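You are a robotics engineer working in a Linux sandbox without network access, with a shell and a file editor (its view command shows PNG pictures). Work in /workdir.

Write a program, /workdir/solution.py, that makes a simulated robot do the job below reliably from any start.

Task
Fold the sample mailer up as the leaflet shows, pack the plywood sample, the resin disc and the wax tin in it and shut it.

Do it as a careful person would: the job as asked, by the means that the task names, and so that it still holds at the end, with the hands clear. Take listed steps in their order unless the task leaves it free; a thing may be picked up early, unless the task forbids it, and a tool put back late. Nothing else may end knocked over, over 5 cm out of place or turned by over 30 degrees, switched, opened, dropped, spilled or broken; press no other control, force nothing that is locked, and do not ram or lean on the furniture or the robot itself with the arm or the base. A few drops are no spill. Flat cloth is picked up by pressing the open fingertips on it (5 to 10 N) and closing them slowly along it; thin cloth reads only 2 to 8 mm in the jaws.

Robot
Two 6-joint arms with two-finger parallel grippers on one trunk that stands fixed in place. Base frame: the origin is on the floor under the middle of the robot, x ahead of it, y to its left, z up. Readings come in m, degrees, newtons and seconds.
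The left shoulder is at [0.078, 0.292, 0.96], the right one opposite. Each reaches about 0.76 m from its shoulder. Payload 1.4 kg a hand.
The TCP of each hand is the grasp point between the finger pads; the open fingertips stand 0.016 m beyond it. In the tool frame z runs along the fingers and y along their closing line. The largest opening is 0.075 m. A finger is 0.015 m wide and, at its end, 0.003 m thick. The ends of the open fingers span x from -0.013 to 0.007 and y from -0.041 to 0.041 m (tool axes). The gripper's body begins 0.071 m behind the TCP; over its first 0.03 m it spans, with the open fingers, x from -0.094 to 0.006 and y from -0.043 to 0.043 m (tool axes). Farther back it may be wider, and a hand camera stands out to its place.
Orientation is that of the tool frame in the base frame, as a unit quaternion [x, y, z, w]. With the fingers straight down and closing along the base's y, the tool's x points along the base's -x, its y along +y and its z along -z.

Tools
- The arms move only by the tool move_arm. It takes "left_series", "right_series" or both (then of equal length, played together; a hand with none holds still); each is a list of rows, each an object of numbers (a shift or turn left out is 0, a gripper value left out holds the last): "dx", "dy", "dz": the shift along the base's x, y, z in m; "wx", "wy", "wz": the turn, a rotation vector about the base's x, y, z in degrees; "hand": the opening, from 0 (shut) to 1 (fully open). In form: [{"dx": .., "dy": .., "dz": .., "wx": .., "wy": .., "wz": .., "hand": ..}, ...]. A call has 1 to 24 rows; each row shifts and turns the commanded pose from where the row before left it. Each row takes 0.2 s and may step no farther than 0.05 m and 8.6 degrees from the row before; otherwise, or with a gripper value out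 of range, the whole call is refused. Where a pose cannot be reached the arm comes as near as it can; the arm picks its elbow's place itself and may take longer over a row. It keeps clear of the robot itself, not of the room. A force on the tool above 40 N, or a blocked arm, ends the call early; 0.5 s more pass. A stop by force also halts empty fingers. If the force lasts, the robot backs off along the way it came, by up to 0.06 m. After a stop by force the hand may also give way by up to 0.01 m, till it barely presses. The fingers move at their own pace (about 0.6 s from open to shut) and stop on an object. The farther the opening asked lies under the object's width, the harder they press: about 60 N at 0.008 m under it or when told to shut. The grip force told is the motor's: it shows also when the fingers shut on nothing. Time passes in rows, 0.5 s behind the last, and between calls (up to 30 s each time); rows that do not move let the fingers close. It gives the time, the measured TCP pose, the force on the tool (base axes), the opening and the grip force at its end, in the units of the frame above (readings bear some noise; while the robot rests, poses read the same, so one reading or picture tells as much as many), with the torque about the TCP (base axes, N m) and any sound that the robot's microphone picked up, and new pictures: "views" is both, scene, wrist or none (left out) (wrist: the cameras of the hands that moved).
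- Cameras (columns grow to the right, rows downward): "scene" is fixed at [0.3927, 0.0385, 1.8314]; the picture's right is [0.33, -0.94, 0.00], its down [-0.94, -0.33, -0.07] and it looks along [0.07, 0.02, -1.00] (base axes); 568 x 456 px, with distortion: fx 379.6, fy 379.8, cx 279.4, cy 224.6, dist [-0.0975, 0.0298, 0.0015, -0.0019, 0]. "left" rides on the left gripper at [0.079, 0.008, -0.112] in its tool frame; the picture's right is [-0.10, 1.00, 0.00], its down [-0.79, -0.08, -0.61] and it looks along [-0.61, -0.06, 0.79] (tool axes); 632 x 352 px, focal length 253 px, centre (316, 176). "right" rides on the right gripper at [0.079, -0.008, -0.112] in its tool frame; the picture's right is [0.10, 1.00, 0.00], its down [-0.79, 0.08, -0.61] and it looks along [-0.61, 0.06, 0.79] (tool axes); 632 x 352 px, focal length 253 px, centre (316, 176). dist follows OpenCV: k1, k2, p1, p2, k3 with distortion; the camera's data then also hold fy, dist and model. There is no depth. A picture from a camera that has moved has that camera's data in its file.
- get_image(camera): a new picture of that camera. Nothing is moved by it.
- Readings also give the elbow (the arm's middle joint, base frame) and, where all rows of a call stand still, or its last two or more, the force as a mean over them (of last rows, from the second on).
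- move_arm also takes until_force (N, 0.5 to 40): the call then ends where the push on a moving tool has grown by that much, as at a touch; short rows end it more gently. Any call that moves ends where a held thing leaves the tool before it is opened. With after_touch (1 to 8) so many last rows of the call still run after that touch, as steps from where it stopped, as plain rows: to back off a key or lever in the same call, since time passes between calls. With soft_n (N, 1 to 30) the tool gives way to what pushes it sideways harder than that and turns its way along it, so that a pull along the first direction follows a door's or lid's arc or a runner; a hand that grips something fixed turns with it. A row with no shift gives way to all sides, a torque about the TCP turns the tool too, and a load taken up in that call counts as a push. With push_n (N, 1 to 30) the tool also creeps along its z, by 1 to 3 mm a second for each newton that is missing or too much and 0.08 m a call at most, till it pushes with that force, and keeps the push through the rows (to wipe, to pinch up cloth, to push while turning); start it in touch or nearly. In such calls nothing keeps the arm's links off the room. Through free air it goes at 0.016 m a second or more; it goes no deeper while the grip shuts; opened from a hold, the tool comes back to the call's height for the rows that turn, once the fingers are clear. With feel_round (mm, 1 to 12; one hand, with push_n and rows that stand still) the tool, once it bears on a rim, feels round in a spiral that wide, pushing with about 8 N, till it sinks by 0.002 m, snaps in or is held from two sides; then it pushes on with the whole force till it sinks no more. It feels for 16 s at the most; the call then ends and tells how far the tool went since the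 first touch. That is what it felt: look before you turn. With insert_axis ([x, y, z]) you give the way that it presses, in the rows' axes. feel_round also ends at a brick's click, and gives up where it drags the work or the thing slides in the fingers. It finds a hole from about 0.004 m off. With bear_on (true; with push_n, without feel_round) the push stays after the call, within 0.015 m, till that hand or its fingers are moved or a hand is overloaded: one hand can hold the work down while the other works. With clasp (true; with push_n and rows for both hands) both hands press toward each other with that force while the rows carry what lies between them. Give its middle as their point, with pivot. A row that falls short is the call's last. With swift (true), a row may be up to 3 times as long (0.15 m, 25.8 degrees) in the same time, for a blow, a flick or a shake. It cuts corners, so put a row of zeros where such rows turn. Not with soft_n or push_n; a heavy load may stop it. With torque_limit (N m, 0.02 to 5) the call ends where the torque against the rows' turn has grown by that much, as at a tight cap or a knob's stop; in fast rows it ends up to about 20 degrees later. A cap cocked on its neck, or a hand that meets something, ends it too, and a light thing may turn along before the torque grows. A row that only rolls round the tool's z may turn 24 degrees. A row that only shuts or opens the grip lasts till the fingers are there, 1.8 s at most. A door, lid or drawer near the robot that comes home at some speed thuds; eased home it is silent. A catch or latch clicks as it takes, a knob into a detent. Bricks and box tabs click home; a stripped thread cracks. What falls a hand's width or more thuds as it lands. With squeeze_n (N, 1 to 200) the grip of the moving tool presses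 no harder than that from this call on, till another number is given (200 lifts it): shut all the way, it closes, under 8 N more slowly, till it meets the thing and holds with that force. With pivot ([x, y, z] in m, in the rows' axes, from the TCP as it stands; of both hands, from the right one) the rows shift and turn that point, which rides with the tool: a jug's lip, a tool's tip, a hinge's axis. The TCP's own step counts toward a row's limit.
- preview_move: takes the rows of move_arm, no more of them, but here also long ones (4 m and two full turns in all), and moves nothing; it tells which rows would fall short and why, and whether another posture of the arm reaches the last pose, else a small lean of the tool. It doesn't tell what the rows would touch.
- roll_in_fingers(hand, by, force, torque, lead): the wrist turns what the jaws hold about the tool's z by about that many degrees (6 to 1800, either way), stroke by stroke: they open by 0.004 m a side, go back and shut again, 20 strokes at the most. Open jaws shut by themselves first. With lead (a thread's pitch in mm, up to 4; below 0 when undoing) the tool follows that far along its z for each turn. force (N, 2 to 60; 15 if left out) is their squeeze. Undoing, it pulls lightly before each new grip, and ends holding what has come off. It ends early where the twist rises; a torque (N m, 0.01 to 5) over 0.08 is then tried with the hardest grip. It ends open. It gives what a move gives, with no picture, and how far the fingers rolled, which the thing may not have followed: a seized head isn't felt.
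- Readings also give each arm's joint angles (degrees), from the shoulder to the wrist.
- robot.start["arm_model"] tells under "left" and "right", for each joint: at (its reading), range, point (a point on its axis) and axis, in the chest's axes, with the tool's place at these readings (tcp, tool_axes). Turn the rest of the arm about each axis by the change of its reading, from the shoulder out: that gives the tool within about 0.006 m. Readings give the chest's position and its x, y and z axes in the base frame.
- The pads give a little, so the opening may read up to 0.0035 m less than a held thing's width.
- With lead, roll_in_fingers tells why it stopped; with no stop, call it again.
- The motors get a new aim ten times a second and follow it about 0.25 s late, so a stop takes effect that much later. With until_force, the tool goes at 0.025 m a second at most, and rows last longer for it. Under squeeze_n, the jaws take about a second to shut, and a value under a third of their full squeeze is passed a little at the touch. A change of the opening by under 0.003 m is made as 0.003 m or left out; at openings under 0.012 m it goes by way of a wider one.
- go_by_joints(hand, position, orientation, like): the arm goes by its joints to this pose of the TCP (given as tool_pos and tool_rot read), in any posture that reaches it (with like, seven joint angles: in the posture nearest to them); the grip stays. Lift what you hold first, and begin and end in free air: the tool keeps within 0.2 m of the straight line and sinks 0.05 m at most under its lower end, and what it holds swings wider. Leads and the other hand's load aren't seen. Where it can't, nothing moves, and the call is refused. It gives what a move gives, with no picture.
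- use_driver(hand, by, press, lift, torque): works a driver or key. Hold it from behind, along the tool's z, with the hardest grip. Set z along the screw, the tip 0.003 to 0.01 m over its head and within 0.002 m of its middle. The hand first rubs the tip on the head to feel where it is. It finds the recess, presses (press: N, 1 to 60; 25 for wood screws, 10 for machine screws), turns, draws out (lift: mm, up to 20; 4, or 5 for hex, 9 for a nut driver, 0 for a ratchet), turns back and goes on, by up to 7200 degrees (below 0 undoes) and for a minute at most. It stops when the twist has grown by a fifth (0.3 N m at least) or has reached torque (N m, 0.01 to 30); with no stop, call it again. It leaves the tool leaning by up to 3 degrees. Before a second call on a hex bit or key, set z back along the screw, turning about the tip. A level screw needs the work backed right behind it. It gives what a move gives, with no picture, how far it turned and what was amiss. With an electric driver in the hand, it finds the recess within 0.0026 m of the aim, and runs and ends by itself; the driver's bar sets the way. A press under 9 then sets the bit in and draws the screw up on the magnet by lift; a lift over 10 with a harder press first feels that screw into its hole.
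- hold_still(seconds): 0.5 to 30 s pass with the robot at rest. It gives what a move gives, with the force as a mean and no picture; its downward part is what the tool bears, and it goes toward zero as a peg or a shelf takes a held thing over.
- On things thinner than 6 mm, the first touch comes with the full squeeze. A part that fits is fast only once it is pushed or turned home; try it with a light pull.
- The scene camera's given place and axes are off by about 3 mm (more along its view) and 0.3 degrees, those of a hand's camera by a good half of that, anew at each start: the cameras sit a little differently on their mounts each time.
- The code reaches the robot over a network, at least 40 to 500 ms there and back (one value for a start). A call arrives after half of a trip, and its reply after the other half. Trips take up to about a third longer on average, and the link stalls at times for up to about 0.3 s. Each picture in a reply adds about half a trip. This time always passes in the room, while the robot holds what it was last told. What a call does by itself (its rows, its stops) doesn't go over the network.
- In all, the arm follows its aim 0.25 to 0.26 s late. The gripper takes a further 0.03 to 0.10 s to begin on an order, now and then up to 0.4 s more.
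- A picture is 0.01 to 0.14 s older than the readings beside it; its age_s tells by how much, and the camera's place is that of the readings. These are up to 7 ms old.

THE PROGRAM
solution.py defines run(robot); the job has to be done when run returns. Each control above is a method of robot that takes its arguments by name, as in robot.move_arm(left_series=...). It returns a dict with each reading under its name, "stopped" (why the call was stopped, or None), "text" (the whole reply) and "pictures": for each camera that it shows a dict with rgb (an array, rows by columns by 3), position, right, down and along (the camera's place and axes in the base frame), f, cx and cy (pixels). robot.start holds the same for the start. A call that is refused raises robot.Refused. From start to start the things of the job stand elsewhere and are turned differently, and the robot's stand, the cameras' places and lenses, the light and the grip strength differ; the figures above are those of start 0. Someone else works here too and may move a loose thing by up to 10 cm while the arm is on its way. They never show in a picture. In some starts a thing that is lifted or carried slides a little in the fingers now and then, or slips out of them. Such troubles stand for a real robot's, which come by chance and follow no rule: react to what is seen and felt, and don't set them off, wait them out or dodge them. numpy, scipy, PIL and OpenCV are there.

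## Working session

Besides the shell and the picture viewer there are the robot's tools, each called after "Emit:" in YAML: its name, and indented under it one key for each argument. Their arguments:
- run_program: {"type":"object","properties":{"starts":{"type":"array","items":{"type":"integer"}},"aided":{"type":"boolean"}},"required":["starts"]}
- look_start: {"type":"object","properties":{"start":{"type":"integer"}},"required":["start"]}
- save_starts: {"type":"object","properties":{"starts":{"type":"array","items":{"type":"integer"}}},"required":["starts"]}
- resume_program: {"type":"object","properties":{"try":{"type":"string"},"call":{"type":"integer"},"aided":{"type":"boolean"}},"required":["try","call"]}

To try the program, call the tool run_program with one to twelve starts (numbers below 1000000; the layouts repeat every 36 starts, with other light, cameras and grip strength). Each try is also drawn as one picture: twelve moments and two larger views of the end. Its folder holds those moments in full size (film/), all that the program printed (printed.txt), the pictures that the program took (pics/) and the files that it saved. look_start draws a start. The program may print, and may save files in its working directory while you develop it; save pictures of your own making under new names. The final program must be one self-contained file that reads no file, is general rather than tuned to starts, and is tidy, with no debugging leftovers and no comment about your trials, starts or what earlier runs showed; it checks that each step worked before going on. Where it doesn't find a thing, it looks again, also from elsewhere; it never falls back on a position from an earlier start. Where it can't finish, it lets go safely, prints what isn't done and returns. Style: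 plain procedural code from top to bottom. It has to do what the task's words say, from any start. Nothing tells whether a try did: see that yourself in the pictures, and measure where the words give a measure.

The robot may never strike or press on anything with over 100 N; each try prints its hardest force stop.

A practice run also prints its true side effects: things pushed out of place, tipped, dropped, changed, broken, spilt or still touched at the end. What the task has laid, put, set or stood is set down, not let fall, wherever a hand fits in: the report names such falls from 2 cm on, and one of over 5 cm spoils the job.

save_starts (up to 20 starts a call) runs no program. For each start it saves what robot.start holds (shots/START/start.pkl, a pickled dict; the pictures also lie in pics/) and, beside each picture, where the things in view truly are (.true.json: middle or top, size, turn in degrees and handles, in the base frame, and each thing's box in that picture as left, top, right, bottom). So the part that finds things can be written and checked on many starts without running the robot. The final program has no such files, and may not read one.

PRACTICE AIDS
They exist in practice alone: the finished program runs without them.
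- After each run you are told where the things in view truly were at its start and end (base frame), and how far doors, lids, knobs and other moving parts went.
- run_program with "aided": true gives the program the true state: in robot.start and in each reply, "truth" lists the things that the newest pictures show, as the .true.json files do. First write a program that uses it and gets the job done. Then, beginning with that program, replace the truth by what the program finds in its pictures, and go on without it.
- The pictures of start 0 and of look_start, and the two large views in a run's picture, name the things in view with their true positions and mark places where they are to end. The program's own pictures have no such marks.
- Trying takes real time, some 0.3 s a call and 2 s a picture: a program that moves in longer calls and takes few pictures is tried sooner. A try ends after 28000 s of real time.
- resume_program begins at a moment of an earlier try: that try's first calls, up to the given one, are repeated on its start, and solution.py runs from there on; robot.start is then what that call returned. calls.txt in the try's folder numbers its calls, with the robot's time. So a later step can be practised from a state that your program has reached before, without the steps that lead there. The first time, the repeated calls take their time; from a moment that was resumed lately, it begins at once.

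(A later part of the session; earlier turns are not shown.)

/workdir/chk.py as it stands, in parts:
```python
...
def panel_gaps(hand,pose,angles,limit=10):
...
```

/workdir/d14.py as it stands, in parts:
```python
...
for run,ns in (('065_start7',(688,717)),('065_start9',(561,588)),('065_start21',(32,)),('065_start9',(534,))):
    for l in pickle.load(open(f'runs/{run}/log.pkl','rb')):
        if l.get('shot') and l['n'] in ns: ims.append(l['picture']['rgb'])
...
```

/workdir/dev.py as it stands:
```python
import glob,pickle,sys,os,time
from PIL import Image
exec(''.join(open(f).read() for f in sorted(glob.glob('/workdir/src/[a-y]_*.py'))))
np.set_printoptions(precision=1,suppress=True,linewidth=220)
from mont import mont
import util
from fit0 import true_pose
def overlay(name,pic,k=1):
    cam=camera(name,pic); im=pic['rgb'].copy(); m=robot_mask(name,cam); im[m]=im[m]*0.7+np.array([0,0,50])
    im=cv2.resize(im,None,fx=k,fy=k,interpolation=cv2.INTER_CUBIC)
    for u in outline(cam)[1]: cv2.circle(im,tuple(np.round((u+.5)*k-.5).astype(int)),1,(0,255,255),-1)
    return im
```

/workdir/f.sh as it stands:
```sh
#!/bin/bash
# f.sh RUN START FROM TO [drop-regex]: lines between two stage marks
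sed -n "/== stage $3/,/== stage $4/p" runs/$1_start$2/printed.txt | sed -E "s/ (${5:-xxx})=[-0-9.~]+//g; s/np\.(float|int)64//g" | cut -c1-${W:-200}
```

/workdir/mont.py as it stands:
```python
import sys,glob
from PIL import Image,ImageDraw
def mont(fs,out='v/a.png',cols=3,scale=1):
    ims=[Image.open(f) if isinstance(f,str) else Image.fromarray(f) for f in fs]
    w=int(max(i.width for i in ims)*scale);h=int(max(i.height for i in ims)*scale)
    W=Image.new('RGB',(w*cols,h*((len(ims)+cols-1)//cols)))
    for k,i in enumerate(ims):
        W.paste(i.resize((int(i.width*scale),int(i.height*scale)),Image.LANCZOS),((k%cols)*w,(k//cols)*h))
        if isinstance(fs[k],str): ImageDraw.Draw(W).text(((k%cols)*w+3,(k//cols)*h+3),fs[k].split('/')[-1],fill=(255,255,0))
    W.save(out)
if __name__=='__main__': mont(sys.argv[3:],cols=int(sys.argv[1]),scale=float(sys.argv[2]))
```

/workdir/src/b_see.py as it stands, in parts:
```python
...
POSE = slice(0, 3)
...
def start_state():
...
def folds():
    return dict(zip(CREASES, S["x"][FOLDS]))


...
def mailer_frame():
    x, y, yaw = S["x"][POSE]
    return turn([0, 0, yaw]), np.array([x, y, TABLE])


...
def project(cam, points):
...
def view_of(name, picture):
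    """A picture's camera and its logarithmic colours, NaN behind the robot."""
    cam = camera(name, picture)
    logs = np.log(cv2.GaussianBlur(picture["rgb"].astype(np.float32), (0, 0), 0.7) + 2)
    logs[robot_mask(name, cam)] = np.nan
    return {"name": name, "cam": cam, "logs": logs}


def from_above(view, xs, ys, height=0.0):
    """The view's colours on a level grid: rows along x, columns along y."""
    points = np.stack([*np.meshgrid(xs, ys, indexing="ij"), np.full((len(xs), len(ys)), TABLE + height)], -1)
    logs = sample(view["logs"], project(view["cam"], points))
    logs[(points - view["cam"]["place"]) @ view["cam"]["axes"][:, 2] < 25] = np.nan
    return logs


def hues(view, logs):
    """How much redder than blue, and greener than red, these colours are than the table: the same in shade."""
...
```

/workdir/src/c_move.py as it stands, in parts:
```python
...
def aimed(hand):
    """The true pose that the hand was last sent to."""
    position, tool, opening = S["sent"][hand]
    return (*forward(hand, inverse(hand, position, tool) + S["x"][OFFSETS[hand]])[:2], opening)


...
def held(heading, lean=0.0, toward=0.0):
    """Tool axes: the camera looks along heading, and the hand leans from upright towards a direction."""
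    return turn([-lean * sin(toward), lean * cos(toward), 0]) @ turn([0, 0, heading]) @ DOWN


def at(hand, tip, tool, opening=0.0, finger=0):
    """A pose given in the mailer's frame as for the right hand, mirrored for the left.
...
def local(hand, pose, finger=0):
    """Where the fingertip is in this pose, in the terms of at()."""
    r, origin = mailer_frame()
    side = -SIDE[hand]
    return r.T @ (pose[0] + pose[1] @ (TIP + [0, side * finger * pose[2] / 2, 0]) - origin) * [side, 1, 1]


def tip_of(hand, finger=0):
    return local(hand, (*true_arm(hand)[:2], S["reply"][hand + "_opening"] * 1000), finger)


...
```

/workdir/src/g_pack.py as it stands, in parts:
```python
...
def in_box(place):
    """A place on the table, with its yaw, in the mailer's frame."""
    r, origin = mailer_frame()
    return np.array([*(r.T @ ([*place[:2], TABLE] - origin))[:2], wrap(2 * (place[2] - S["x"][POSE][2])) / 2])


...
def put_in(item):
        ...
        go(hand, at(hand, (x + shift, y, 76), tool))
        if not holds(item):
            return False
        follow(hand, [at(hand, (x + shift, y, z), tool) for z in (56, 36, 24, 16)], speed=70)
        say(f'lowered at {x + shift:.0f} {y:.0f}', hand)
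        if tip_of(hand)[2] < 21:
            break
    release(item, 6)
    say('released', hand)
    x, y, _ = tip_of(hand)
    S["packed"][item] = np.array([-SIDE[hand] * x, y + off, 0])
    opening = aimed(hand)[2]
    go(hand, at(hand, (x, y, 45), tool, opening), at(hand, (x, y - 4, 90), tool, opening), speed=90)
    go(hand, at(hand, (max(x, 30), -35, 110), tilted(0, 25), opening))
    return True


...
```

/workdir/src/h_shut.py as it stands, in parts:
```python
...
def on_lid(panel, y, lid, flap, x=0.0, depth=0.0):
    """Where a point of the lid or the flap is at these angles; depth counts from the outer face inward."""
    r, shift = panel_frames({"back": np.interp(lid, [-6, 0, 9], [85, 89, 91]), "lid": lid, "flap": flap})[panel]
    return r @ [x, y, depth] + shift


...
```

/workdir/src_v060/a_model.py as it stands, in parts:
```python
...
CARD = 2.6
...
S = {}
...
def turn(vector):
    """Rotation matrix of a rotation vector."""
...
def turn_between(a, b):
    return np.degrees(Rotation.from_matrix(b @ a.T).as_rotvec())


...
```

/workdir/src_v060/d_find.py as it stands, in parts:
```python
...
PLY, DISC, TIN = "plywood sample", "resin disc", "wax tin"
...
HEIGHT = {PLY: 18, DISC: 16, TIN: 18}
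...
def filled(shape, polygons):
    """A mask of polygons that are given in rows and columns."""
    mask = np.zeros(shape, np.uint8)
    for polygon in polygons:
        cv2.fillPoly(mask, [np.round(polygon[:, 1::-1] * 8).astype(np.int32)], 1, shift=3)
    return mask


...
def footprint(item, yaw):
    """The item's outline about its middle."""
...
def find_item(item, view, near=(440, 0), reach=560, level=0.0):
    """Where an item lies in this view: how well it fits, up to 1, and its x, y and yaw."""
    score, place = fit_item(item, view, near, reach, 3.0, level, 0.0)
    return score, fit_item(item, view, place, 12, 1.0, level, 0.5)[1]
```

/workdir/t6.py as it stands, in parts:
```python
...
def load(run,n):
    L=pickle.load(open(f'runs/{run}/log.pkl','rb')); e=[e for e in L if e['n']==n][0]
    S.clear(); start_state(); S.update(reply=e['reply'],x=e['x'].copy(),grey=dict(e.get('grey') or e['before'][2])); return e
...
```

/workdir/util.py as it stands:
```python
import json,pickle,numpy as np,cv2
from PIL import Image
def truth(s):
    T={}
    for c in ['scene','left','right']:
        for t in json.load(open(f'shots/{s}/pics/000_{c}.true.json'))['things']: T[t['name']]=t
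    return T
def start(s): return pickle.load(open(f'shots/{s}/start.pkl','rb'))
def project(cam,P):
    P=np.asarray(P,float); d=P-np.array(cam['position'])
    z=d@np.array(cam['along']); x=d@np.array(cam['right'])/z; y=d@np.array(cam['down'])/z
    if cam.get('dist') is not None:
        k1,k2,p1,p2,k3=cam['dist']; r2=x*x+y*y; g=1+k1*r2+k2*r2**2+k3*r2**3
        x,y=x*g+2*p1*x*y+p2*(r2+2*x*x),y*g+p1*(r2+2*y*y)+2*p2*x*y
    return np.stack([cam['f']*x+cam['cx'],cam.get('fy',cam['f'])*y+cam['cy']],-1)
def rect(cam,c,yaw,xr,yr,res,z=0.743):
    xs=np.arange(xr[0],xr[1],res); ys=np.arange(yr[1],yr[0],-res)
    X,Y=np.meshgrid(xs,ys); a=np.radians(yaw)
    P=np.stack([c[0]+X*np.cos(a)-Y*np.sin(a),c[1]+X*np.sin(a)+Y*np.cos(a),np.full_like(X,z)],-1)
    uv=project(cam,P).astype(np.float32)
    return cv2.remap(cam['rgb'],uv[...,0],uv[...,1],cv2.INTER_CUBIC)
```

```bash
cd /workdir && for s in 0 3 7 9 11 15 16 24 27 30; do echo -n "$s: "; W=400 ./f.sh 065 $s 5 6 | grep -E "^#[0-9]+ .*(squared|raised|before L|gripped L)|squeezed" | head -5 | python3 -c "
import sys,re
for l in sys.stdin:
    g=lambda k:(re.search(r'\b'+k+r'=([-0-9.]+)',l) or [0,'-'])[1]
    print(re.search('squared|raised|before|gripped|squeezed',l)[0][:4],'b',g('back') if 'squee' not in l else g('bk'),'l',g('lid'),'W',g('LW'),end=' | ')
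print()"; done; for s in 0 3 7 9 11 15 16 24 27 30; do echo -n "$s: "; W=400 ./f.sh 065 $s 1 2 | grep -E "free L|check" | grep -oE "(free|check [a-z]+|LW=[0-9.]+)" | tr '\n' ' '; echo; done
```

```text
0: squa b 80.8 l 3.5 W 24.2 | grip b 80.8 l - W 24.2 | rais b 76.2 l - W 30.7 | befo b 76.2 l 2.6 W 30.7 | sque b 76.6 l - W - | 
3: squa b 80.7 l 3.5 W 24.2 | grip b 80.5 l - W 24.2 | rais b 76.2 l - W 30.0 | befo b 76.2 l 2.7 W 30.0 | sque b 76.7 l - W - | 
7: squa b 80.8 l 3.7 W 23.6 | grip b 80.7 l - W 23.6 | rais b 75.9 l - W 29.8 | befo b 75.9 l 2.8 W 29.8 | sque b 76.2 l - W - | 
9: squa b 81.0 l 1.4 W 24.3 | grip b 81.0 l - W 24.3 | rais b 77.5 l - W 29.2 | befo b 77.5 l 0.7 W 29.2 | sque b 78.0 l - W - | 
11: squa b 81.2 l 1.4 W 23.8 | grip b 81.0 l - W 23.8 | rais b 78.2 l - W 28.4 | befo b 78.2 l 0.7 W 28.4 | sque b 78.4 l - W - | 
15: squa b 80.7 l 1.4 W 25.3 | grip b 80.7 l - W 25.3 | rais b 77.5 l - W 29.5 | befo b 77.5 l 0.7 W 29.5 | sque b 77.7 l - W - | 
16: squa b 80.8 l 3.5 W 23.1 | grip b 80.8 l - W 23.1 | rais b 76.5 l - W 28.1 | befo b 76.5 l 2.7 W 28.1 | sque b 76.9 l - W - | 
24: squa b 80.9 l 1.4 W 23.8 | grip b 80.9 l - W 23.8 | rais b 77.9 l - W 28.6 | befo b 77.9 l 0.7 W 28.6 | sque b 78.3 l - W - | 
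27: squa b 81.0 l 4.3 W 24.3 | grip b 81.0 l - W 24.3 | rais b 74.7 l - W 31.4 | befo b 74.7 l 3.3 W 31.4 | sque b 72.3 l - W - | 
30: squa b 80.8 l 1.4 W 24.5 | grip b 80.7 l - W 24.5 | rais b 78.0 l - W 27.5 | befo b 78.0 l 0.7 W 27.5 | sque b 78.4 l - W - | 
0: free LW=18.8 free LW=30.2 check front LW=30.3 check back LW=30.6 
3: free LW=15.6 free LW=29.5 check front LW=29.8 check back LW=29.9 
7: free LW=7.4 free LW=23.8 free LW=29.3 check front LW=29.6 check back LW=29.7 
9: free LW=16.8 free LW=28.7 check front LW=29.0 check front LW=28.9 check back LW=29.1 
11: free LW=13.2 free LW=28.4 check front LW=28.7 check back LW=28.8 
15: free LW=18.6 free LW=29.1 check front LW=29.3 check back LW=29.5 
16: free LW=9.8 free LW=27.4 check front LW=27.8 check back LW=28.1 
24: free LW=19.7 free LW=29.9 check front LW=30.0 check back LW=30.2 
27: free LW=19.9 free LW=31.1 check front LW=31.2 check back LW=31.4 
30: free LW=14.3 free LW=25.9 check front LW=26.9 check back LW=27.5 
```

```bash
cd /workdir && cat > d16.py <<'EOF'
# d16.py RUN HAND A B finger: aim, tip and truth per call
import sys
exec(open('/workdir/dev.py').read())
run,hand,a,b=sys.argv[1],sys.argv[2],int(sys.argv[3]),int(sys.argv[4]); fg=int(sys.argv[5]) if len(sys.argv)>5 else 0
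start_state()
for n,sent,r,x in pickle.load(open(f'runs/{run}/moves.pkl','rb')):
    S['reply']=r; S['x']=x; S['sent']=sent
    if a<=n<=b:
        T={t['name']:t for t in r.get('truth') or []}
        m=T.get('sample mailer')
        print(n,'aim',local(hand,aimed(hand),fg).round(1),'tip',tip_of(hand,fg).round(1),'F',r[hand+'_force'],round(r[hand+'_opening']*1000),*[f"{k[14:]}={T[k]['now']:.0f}" for k in('sample mailer lid','sample mailer tuck flap','sample mailer back wall') if k in T], (np.array(m['centre'][:2])*1000,m['yaw']) if m else '')
EOF
python3 d16.py 065_start15 right 711 725 1;python3 d16.py 065_start16 right 786 800 1; python3 d16.py 065_start9 right 711 725 1
```

```text
711 aim [ 22.   38.7 185.5] tip [ 25.1  37.8 183.2] F [-7.9, -6.3, -3.2] 52 lid=1 tuck flap=47 (array([416.,  44.]), -85.0)
712 aim [ 22.   28.1 176.3] tip [ 24.6  30.2 173.8] F [1.0, 1.0, 1.5] 52 lid=4 tuck flap=53 (array([416.,  44.]), -85.0)
713 aim [ 19.8   7.7 166.2] tip [ 25.2  11.4 164.6] F [7.1, 3.8, 3.9] 52 lid=12 tuck flap=58 (array([416.,  44.]), -85.0)
714 aim [ 17.5  -5.9 150.1] tip [ 24.7  -3.7 148.7] F [5.0, 2.5, 3.3] 52 lid=20 tuck flap=70 (array([416.,  44.]), -85.0)
715 aim [ 15.7  -6.8 137. ] tip [ 24.8  -9.8 136.7] F [-6.5, -7.4, 2.2] 49 lid=24 tuck flap=79 (array([416.,  44.]), -85.0)
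716 aim [ 13.8  -0.3 127.9] tip [ 25.   -7.4 128.6] F [-4.4, -3.2, 3.9] 41 lid=26 tuck flap=92 back wall=91 (array([416.,  44.]), -85.0)
717 aim [ 11.8   6.2 120.1] tip [ 24.3  -1.8 124.1] F [2.8, 2.1, 9.2] 32 lid=28 tuck flap=100 back wall=91 (array([417.,  46.]), -85.0)
718 aim [ 10.3  -3.6 107.6] tip [ 23.9 -11.5 107.2] F [-6.1, -5.1, 5.3] 32 lid=41 tuck flap=106 back wall=91 (array([417.,  46.]), -85.0)
719 aim [  9.2 -12.4  98.8] tip [ 18.5 -13.9  97.1] F [-0.6, -2.0, 3.0] 31 lid=49 tuck flap=107 back wall=91 (array([421.,  50.]), -85.0)
720 aim [ 12.4 -22.5  88.6] tip [ 17.6 -19.1  88.6] F [3.8, 2.6, 1.1] 31 lid=55 tuck flap=106 back wall=91 (array([420.,  51.]), -85.0)
721 aim [ 16.3 -30.1  76.1] tip [ 17.9 -28.9  75.4] F [0.7, 2.0, 1.9] 31 lid=67 tuck flap=87 back wall=91 (array([421.,  51.]), -85.0)
722 aim [ 19.6 -32.   66.1] tip [ 19.5 -32.2  64.9] F [-0.3, -0.5, 2.6] 36 lid=72 tuck flap=80 back wall=91 (array([421.,  51.]), -85.0)
723 aim [ 22.  -63.6  76.5] tip [ 20.1 -53.5  76.1] F [-2.1, -2.3, 3.3] 50 lid=76 tuck flap=59 back wall=91 (array([421.,  51.]), -85.0)
724 aim [ 22.  -66.   61.7] tip [ 21.2 -52.6  70.7] F [-1.8, -0.2, 22.7] 50 lid=77 tuck flap=59 back wall=91 (array([421.,  51.]), -85.0)
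725 aim [ 22.  -66.   61.7] tip [ 21.1 -52.4  70.7] F [-2.0, -1.8, 23.0] 50 lid=78 tuck flap=59 back wall=91 (array([421.,  51.]), -85.0)
786 aim [ 22.   34.9 185.5] tip [ 20.6  31.9 184.3] F [-6.4, -4.5, -2.1] 52 lid=-0 tuck flap=44 back wall=89 (array([421.,  25.]), -91.0)
787 aim [ 22.   24.3 176.2] tip [ 21.2  23.  175.2] F [-2.4, -2.9, -1.2] 52 lid=3 tuck flap=48 back wall=90 (array([421.,  25.]), -91.0)
788 aim [ 22.7  10.3 165.1] tip [ 21.7  10.8 165.2] F [6.5, 5.3, 3.5] 52 lid=7 tuck flap=59 back wall=91 (array([421.,  25.]), -91.0)
789 aim [ 23.1  -3.  148.6] tip [ 22.1  -3.5 149.7] F [3.6, 1.8, 4.9] 52 lid=13 tuck flap=76 back wall=91 (array([421.,  25.]), -91.0)
790 aim [ 23.   -4.3 135. ] tip [ 23.9  -6.8 138.1] F [-2.5, -1.1, 4.6] 48 lid=17 tuck flap=88 back wall=91 (array([421.,  25.]), -91.0)
791 aim [ 21.6   0.  124.9] tip [ 24.1  -5.1 128.4] F [-0.6, -0.2, 6.6] 41 lid=19 tuck flap=105 back wall=91 (array([421.,  25.]), -91.0)
792 aim [ 20.    4.9 117.2] tip [ 23.2  -1.4 120.9] F [-1.6, -2.2, 5.8] 31 lid=18 tuck flap=121 back wall=91 (array([421.,  25.]), -91.0)
793 aim [ 19.3  -5.1 107.1] tip [ 21.3  -3.4 110.1] F [2.2, 1.7, 5.6] 31 lid=20 tuck flap=132 back wall=91 (array([421.,  25.]), -91.0)
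794 aim [ 20.2 -19.5  95.8] tip [ 20.9 -12.1 101. ] F [2.9, 2.4, 5.9] 31 lid=30 tuck flap=131 back wall=91 (array([421.,  25.]), -91.0)
795 aim [ 21.3 -30.6  82. ] tip [ 21.2 -21.6  87.8] F [1.7, 0.8, 4.8] 31 lid=44 tuck flap=129 back wall=91 (array([421.,  25.]), -91.0)
796 aim [ 22.1 -36.   69.9] tip [ 22.  -29.3  75.8] F [2.4, 2.6, 3.1] 32 lid=56 tuck flap=125 back wall=91 (array([421.,  25.]), -91.0)
797 aim [ 22.3 -37.3  59.3] tip [ 22.8 -33.4  65. ] F [-1.1, -0.8, 4.7] 34 lid=65 tuck flap=119 back wall=91 (array([421.,  25.]), -91.0)
798 aim [ 22.  -63.6  76.5] tip [ 21.1 -56.4  77.9] F [-3.2, -4.1, 2.7] 50 lid=70 tuck flap=104 back wall=91 (array([421.,  25.]), -91.0)
799 aim [ 22.  -66.   61.7] tip [ 21.5 -59.3  63.7] F [1.7, 1.9, 3.9] 50 lid=85 tuck flap=94 back wall=91 (array([421.,  25.]), -91.0)
800 aim [ 22.  -66.   58.9] tip [ 21.2 -59.8  61.2] F [1.9, -1.3, 4.0] 50 lid=88 tuck flap=92 back wall=91 (array([421.,  25.]), -91.0)
711 aim [ 22.   42.6 186.2] tip [ 19.5  41.5 187. ] F [-6.2, -4.6, -2.0] 52 lid=-1 tuck flap=39 back wall=89 (array([411.,   5.]), -89.0)
712 aim [ 22.   31.4 177.7] tip [ 20.1  30.2 177.7] F [-6.1, -5.5, -1.8] 52 lid=1 tuck flap=40 back wall=90 (array([411.,   5.]), -89.0)
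713 aim [ 23.6  10.1 164.3] tip [ 21.7  12.2 163.7] F [4.8, 3.8, 2.5] 52 lid=7 tuck flap=55 back wall=91 (array([411.,   5.]), -89.0)
714 aim [ 23.9  -4.2 149. ] tip [ 21.4  -1.3 151.3] F [0.4, -0.9, 4.7] 52 lid=13 tuck flap=71 back wall=91 (array([411.,   5.]), -89.0)
715 aim [ 24.4  -7.1 133.9] tip [ 23.5 -10.  137.6] F [-1.3, -0.8, 6.6] 49 lid=20 tuck flap=86 back wall=91 (array([411.,   5.]), -89.0)
716 aim [ 23.3  -0.6 124.1] tip [ 23.9  -8.  127.1] F [-8.0, -4.8, 5.7] 41 lid=23 tuck flap=109 back wall=91 (array([411.,   5.]), -89.0)
717 aim [ 21.7   6.4 117.7] tip [ 23.3  -1.3 120.4] F [-3.0, -1.8, 5.0] 30 lid=16 tuck flap=125 back wall=91 (array([411.,   5.]), -89.0)
718 aim [ 20.7  -3.4 108.2] tip [ 20.7  -3.5 111.3] F [3.2, 3.0, 4.7] 30 lid=18 tuck flap=135 back wall=91 (array([411.,   5.]), -89.0)
719 aim [ 21.9 -17.7  96.1] tip [ 19.4  -8.6 101.6] F [3.2, 3.4, 4.9] 31 lid=23 tuck flap=139 back wall=91 (array([411.,   5.]), -89.0)
720 aim [ 24.  -31.3  82. ] tip [ 18.5 -16.9  90.2] F [-1.3, -3.7, 4.5] 31 lid=35 tuck flap=139 back wall=91 (array([411.,   5.]), -89.0)
721 aim [ 26.7 -40.1  68.8] tip [ 19.  -27.2  78. ] F [1.7, 0.8, 4.1] 32 lid=49 tuck flap=134 back wall=91 (array([411.,   5.]), -89.0)
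722 aim [ 28.9 -42.9  58.2] tip [ 22.3 -36.   63.2] F [1.0, 3.3, 0.9] 38 lid=63 tuck flap=124 back wall=91 (array([410.,   5.]), -89.0)
723 aim [ 22.  -63.6  76.5] tip [ 20.5 -56.   78.4] F [-1.1, -1.2, 5.4] 51 lid=66 tuck flap=106 back wall=91 (array([410.,   5.]), -89.0)
724 aim [ 22.  -66.   61.7] tip [ 20.5 -59.8  61.8] F [1.9, 0.9, 5.4] 51 lid=87 tuck flap=93 back wall=91 (array([410.,   5.]), -89.0)
725 aim [ 22.  -66.   59.3] tip [ 19.7 -60.2  59.4] F [0.1, -0.4, 4.8] 51 lid=89 tuck flap=90 back wall=91 (array([410.,   5.]), -89.0)
```

```bash
cd /workdir && cat > d17.py <<'EOF'
exec(open('/workdir/chk.py').read())
for run,n in (('065_start15',710),('065_start9',710)):
    S.update(pickle.load(open(f'runs/{run}/state_{n}.pkl','rb')))
    hand='right'; lid,flap=folds()['lid'],folds()['flap']
    def tool(pitch): return turn([pitch, 0, 0]) @ held(180, 10, 0)
    P=[aimed(hand),at(hand, (110, 40, 200), held(170, 35, -45), 52),at(hand, on_lid("flap", 194.3 + 35, lid, flap, 22, -14), tool(14), 52, 1)]
    for a,b in zip(P,P[1:]):
        for t in np.linspace(0,1,7):
            p=(a[0]+(b[0]-a[0])*t, turn(turn_between(a[1],b[1])*t)@a[1], b[2])
            print(round(t,2),local(hand,p,1),local(hand,p,-1),panel_gaps(hand,p,folds(),14))
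    print()
EOF
python3 d17.py
```

```text
0.0 [111.1   7.3 172.5] [111.4  45.9 207.3] {}
0.17 [110.1   8.7 175.5] [111.7  49.8 207.3] {}
0.33 [109.   10.2 178.6] [112.2  53.3 207.4] {}
0.5 [107.7  11.6 181.7] [113.   56.4 207.5] {}
0.67 [106.5  13.1 184.9] [113.9  59.2 207.8] {}
0.83 [105.1  14.7 188.2] [115.1  61.7 208.1] {}
1.0 [103.6  16.3 191.4] [116.4  63.7 208.6] {}
0.0 [103.6  16.3 191.4] [116.4  63.7 208.6] {}
0.17 [ 89.9  19.9 190.2] [100.6  68.  206.9] {'flap/finger': 13}
0.33 [ 76.3  23.6 189.1] [ 84.8  72.3 205.2] {'flap/finger': 5}
0.5 [ 62.7  27.3 188. ] [ 69.   76.5 203.4] {'flap/finger': 5}
0.67 [ 49.2  31.  187.1] [ 53.3  80.8 201.7] {'flap/finger': 7}
0.83 [ 35.6  34.8 186.2] [ 37.6  85.  199.9] {'flap/finger': 10}
1.0 [ 22.   38.7 185.5] [ 22.   89.1 198.1] {'flap/finger': 12}

0.0 [110.4   6.9 172.5] [110.4  45.6 207.3] {}
0.17 [109.5   8.4 175.5] [110.8  49.5 207.4] {}
0.33 [108.5   9.9 178.6] [111.5  53.1 207.5] {}
0.5 [107.4  11.5 181.7] [112.4  56.3 207.6] {}
0.67 [106.2  13.  184.9] [113.6  59.2 207.8] {}
0.83 [104.9  14.6 188.2] [114.9  61.6 208.1] {}
1.0 [103.6  16.3 191.4] [116.4  63.7 208.6] {}
0.0 [103.6  16.3 191.4] [116.4  63.7 208.6] {}
0.17 [ 89.9  20.6 190.3] [100.6  68.7 207. ] {'flap/finger': 12}
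0.33 [ 76.3  24.9 189.3] [ 84.8  73.6 205.4] {'flap/finger': 3}
0.5 [ 62.7  29.2 188.4] [ 69.   78.5 203.8] {'flap/finger': 4}
0.67 [ 49.2  33.6 187.5] [ 53.3  83.4 202.1] {'flap/finger': 7}
0.83 [ 35.6  38.1 186.8] [ 37.6  88.2 200.4] {'flap/finger': 10}
1.0 [ 22.   42.6 186.2] [ 22.   93.  198.7] {'flap/finger': 13}
```

```bash
cd /workdir && grep -H " see " runs/06[05]_start*/printed.txt runs/059*/printed.txt | python3 -c "
import sys,re
for l in sys.stdin:
    m=re.search(r'see (\w+ \w+) ([0-9.]+) \[(.*?)\] was \[(.*?)\]',l)
    a=[float(v) for v in m[3].split()];b=[float(v) for v in m[4].split()]
    d=((a[0]-b[0])**2+(a[1]-b[1])**2)**.5
    if d>14 or float(m[2])<0.6: print(l.split('/')[1],l.split(':')[1].split()[0],m[1],m[2],a,b,round(d))
"; grep -H "planned" runs/065*/printed.txt | sed -E 's/runs.065_//; s/printed.txt//; s/ [0-9]+s\/[0-9]+//' | cut -c1-130 | awk '{print $1}' | cut -d/ -f1 | sort | uniq -c | tr '\n' ' '
```

```text
060_start0 #39 resin disc 0.74 [388.0, -156.0, 0.0] [380.0, -208.0, 0.0] 53
060_start15 #21 plywood sample 0.87 [490.0, -237.0, -50.0] [445.0, -223.0, -32.0] 47
060_start15 #23 plywood sample 0.87 [529.0, -253.0, -64.0] [490.0, -237.0, -50.0] 42
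060_start35 #21 plywood sample 0.73 [708.0, -183.0, -7.0] [686.0, -212.0, -74.0] 36
060_start35 #35 plywood sample 0.31 [365.4, -218.1, 38.0] [469.4, -235.1, 7.0] 105
060_start35 #59 resin disc 0.00 [456.0, -171.0, 0.0] [586.0, -194.0, 0.0] 132
065_start16 #27 wax tin 0.79 [358.0, 281.0, 0.0] [301.0, 332.0, 0.0] 76
065_start21 #38 resin disc 0.73 [537.0, -190.0, 0.0] [533.0, -206.0, 0.0] 16
065_start21 #44 resin disc 0.74 [543.0, -175.0, 0.0] [537.0, -190.0, 0.0] 16
065_start21 #50 resin disc 0.74 [547.0, -157.0, 0.0] [543.0, -175.0, 0.0] 18
065_start21 #56 resin disc 0.71 [551.0, -142.0, 0.0] [547.0, -157.0, 0.0] 16
065_start21 #62 resin disc 0.68 [553.0, -126.0, 0.0] [551.0, -142.0, 0.0] 16
065_start24 #562 resin disc 0.66 [582.0, -428.0, 0.0] [503.0, -419.0, 0.0] 80
065_start27 #33 plywood sample 0.81 [426.0, -304.0, -10.0] [385.0, -281.0, -4.0] 47
065_start30 #27 wax tin 0.86 [271.0, 355.0, 0.0] [231.0, 298.0, 0.0] 70
065_start35 #34 plywood sample 0.78 [707.0, -186.0, -7.0] [684.0, -214.0, -72.0] 36
059_start20 #21 plywood sample 0.68 [410.5, -134.5, -84.0] [306.0, -170.0, -90.0] 110
059_start20 #23 plywood sample 0.64 [362.0, -79.5, 0.0] [410.5, -134.5, -84.0] 73
059_start20 #25 plywood sample 0.36 [318.0, 49.0, 15.0] [362.0, -79.5, 0.0] 136
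059_start20 #31 plywood sample 0.68 [410.5, -134.5, -84.0] [306.0, -170.0, -90.0] 110
059_start20 #33 plywood sample 0.62 [360.5, -79.5, 0.0] [410.5, -134.5, -84.0] 74
059_start20 #35 plywood sample 0.36 [313.5, 38.5, 3.0] [360.5, -79.5, 0.0] 127
      6 start0       3 start11       3 start15       7 start16       3 start24       8 start27       4 start3       3 start30       4 start7       2 start9 
```

```bash
cd /workdir && cat > d12.py <<'EOF'
exec(open('/workdir/dev.py').read())
import re
ims=[]
for s in (9,11,15,16,24,27):
    run=f'runs/065_start{s}'
    S.update(pickle.load(open(sorted(glob.glob(run+'/state_*.pkl'),key=lambda f:int(re.findall(r'\d+',f)[-1]))[5],'rb')))
    ns=[int(l.split()[0][1:]) for l in open(run+'/printed.txt') if 'released' in l]
    L=[l for l in pickle.load(open(run+'/log.pkl','rb')) if l.get('shot')]
    l=[l for l in L if l['n']>ns[0]][0]
    S['reply']=l['reply']; S['x']=l['x']; v=view_of(l['name'],l['picture'])
    o=mailer_frame()[1]; xs=np.arange(o[0]-60,o[0]+60,1.); ys=np.arange(o[1]-110,o[1]+110,1.)
    lg=from_above(v,xs,ys,20); red,green=hues(v,lg)
    g=lambda a:np.repeat(np.uint8(np.clip(np.nan_to_num(a),0,1)*255)[...,None],3,2)
    ims+=[np.uint8(np.clip(np.nan_to_num(np.exp(lg))*1.3,0,255)),g((red+green)/0.6),g((green+0.4)/0.4),g((lg[...,1]-3.8)/1.6)]
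mont(ims,cols=4,scale=1.5)
EOF
python3 d12.py
```

```text
(no output)
```

View /workdir/v/a.png

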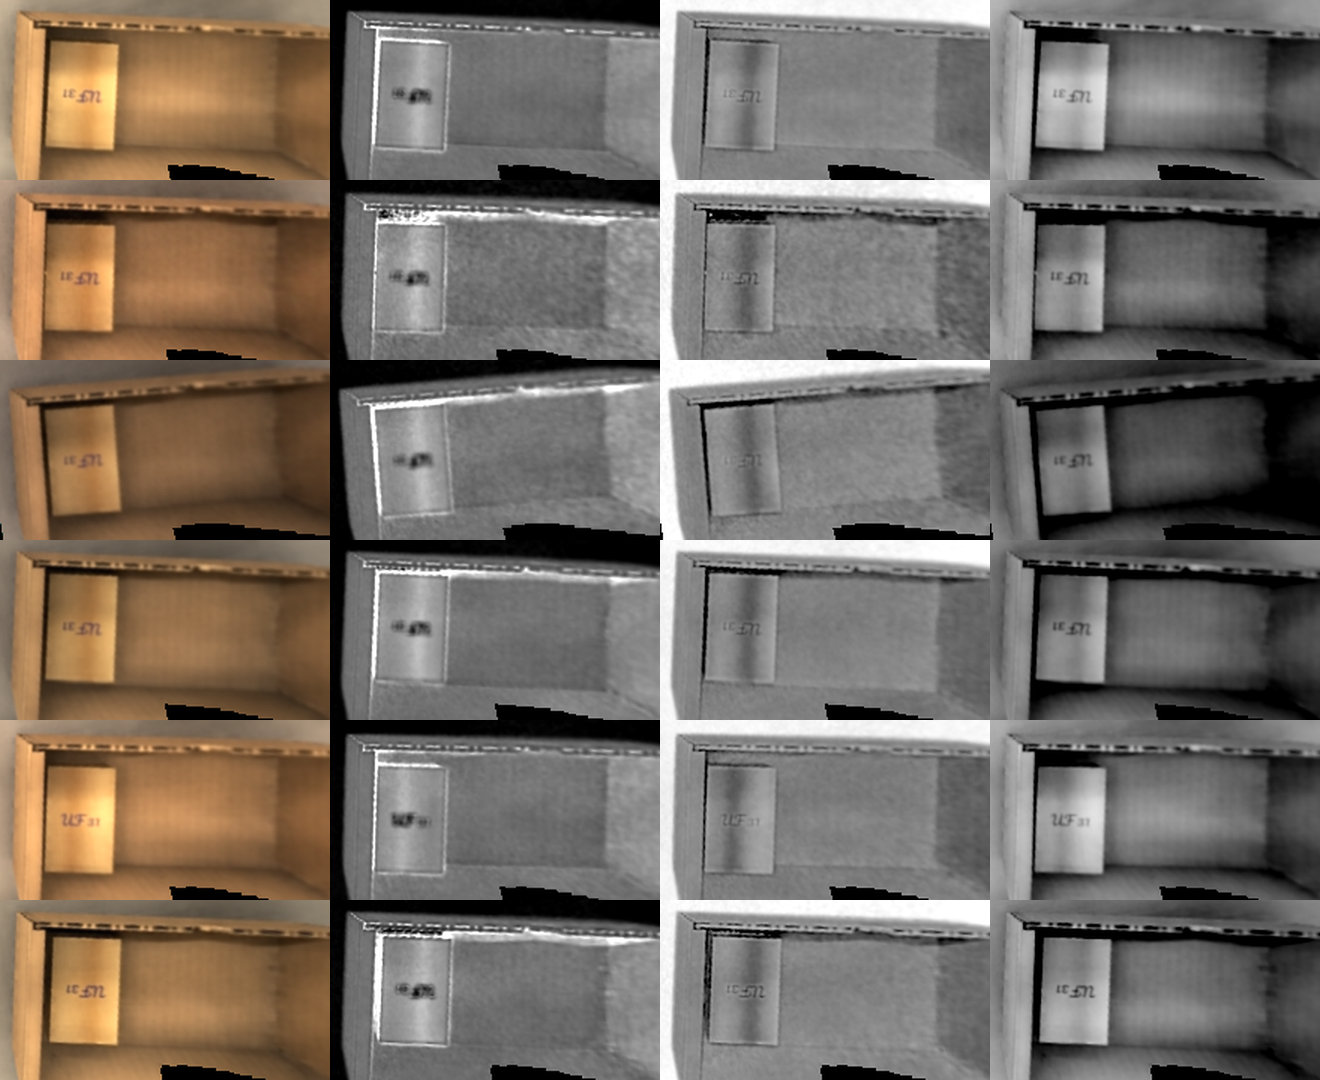

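```bash
cd /workdir && cp -r src src_v065 && cat >> src/d_find.py <<'EOF'


def find_in_box(item, view):
    """As find_item, on the box's floor. That has the plywood's hue, so the plywood is found by its light top."""
    origin = mailer_frame()[1]
    if item != PLY:
        return find_item(item, view, origin, 75, CARD)
    xs, ys = origin[0] + np.arange(-80, 81), origin[1] + np.arange(-125, 126)
    light = from_above(view, xs, ys, CARD + HEIGHT[PLY])[..., 1]
    light, best = np.nan_to_num(light, nan=np.nanmedian(light)), (-1.0,)
    for yaw in S["x"][POSE][2] + np.arange(-30, 31, 3):
        top = filled((101, 101), [footprint(PLY, yaw) + 50])
        rim, ring = top - cv2.erode(top, np.ones((7, 7))), cv2.dilate(top, np.ones((7, 7))) - top
        score = cv2.matchTemplate(light, np.float32(rim / rim.sum() - ring / ring.sum()), cv2.TM_CCORR)
        i, j = np.unravel_index(score.argmax(), score.shape)
        best = max(best, (score[i, j], xs[i + 50], ys[j + 50], yaw))
    return best[0], np.array(best[1:])
EOF
cat > t10.py <<'EOF'
exec(open('/workdir/dev.py').read())
import re
for s in (7,9,11,15,16,24,27,30):
    run=f'runs/065_start{s}'
    S.update(pickle.load(open(sorted(glob.glob(run+'/state_*.pkl'),key=lambda f:int(re.findall(r'\d+',f)[-1]))[5],'rb')))
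    ns=[int(l.split()[0][1:]) for l in open(run+'/printed.txt') if 'released' in l]
    L=[l for l in pickle.load(open(run+'/log.pkl','rb')) if l.get('shot')]
    print(s,end=' ')
    for n in ns:
        l=[l for l in L if l['n']>n][0]
        S['reply']=l['reply']; S['x']=l['x']; v=view_of(l['name'],l['picture'])
        sc,p=find_in_box(PLY,v); print(l['name'][0],round(sc,2),in_box(p),end=' | ')
        if n==ns[0]:
            o=mailer_frame()[1]; c=project(v['cam'],o+[0,-25,20])[0]
            v['logs'][:,int(c):]=v['logs'][:,int(c):] if 0 else v['logs'][:,int(c):]
            S['x']=l['x'].copy(); S['x'][1]+=100; sc,p=find_in_box(PLY,v); print('false',round(sc,2),end=' | ')
    print()
EOF
python3 t10.py
```

```text
7 r 0.92 [56.   0.6  0. ] | false 0.16 | 
9 r 0.74 [55.8  5.3  0. ] | false 0.1 | r 0.5 [54.8  4.8 -3. ] | l 1.06 [57.9  5.  -3. ] | 
11 r 0.52 [56.9  4.8 -3. ] | false 0.18 | r 0.48 [55.8  5.5 -3. ] | l 1.14 [58.8  4.2  0. ] | 
15 r 0.93 [55.3  1.8  0. ] | false 0.15 | r 0.74 [55.1  0.9  0. ] | l 1.4 [57.1  1.2  0. ] | 
16 r 1.0 [56.   0.5  0. ] | false 0.17 | r 0.76 [55.1 -0.2  0. ] | l 1.18 [57.1  0.   0. ] | 
24 r 0.53 [55.8  7.5  0. ] | false 0.12 | r 0.37 [55.6  6.9  0. ] | l 1.01 [57.7  6.5  0. ] | 
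27 r 1.05 [54.   1.1  0. ] | false 0.14 | r 1.05 [54.   1.1  0. ] | l 1.3 [56.   1.3  0. ] | 
30 r 0.87 [55.3  0.7  0. ] | false 0.16 | 
```

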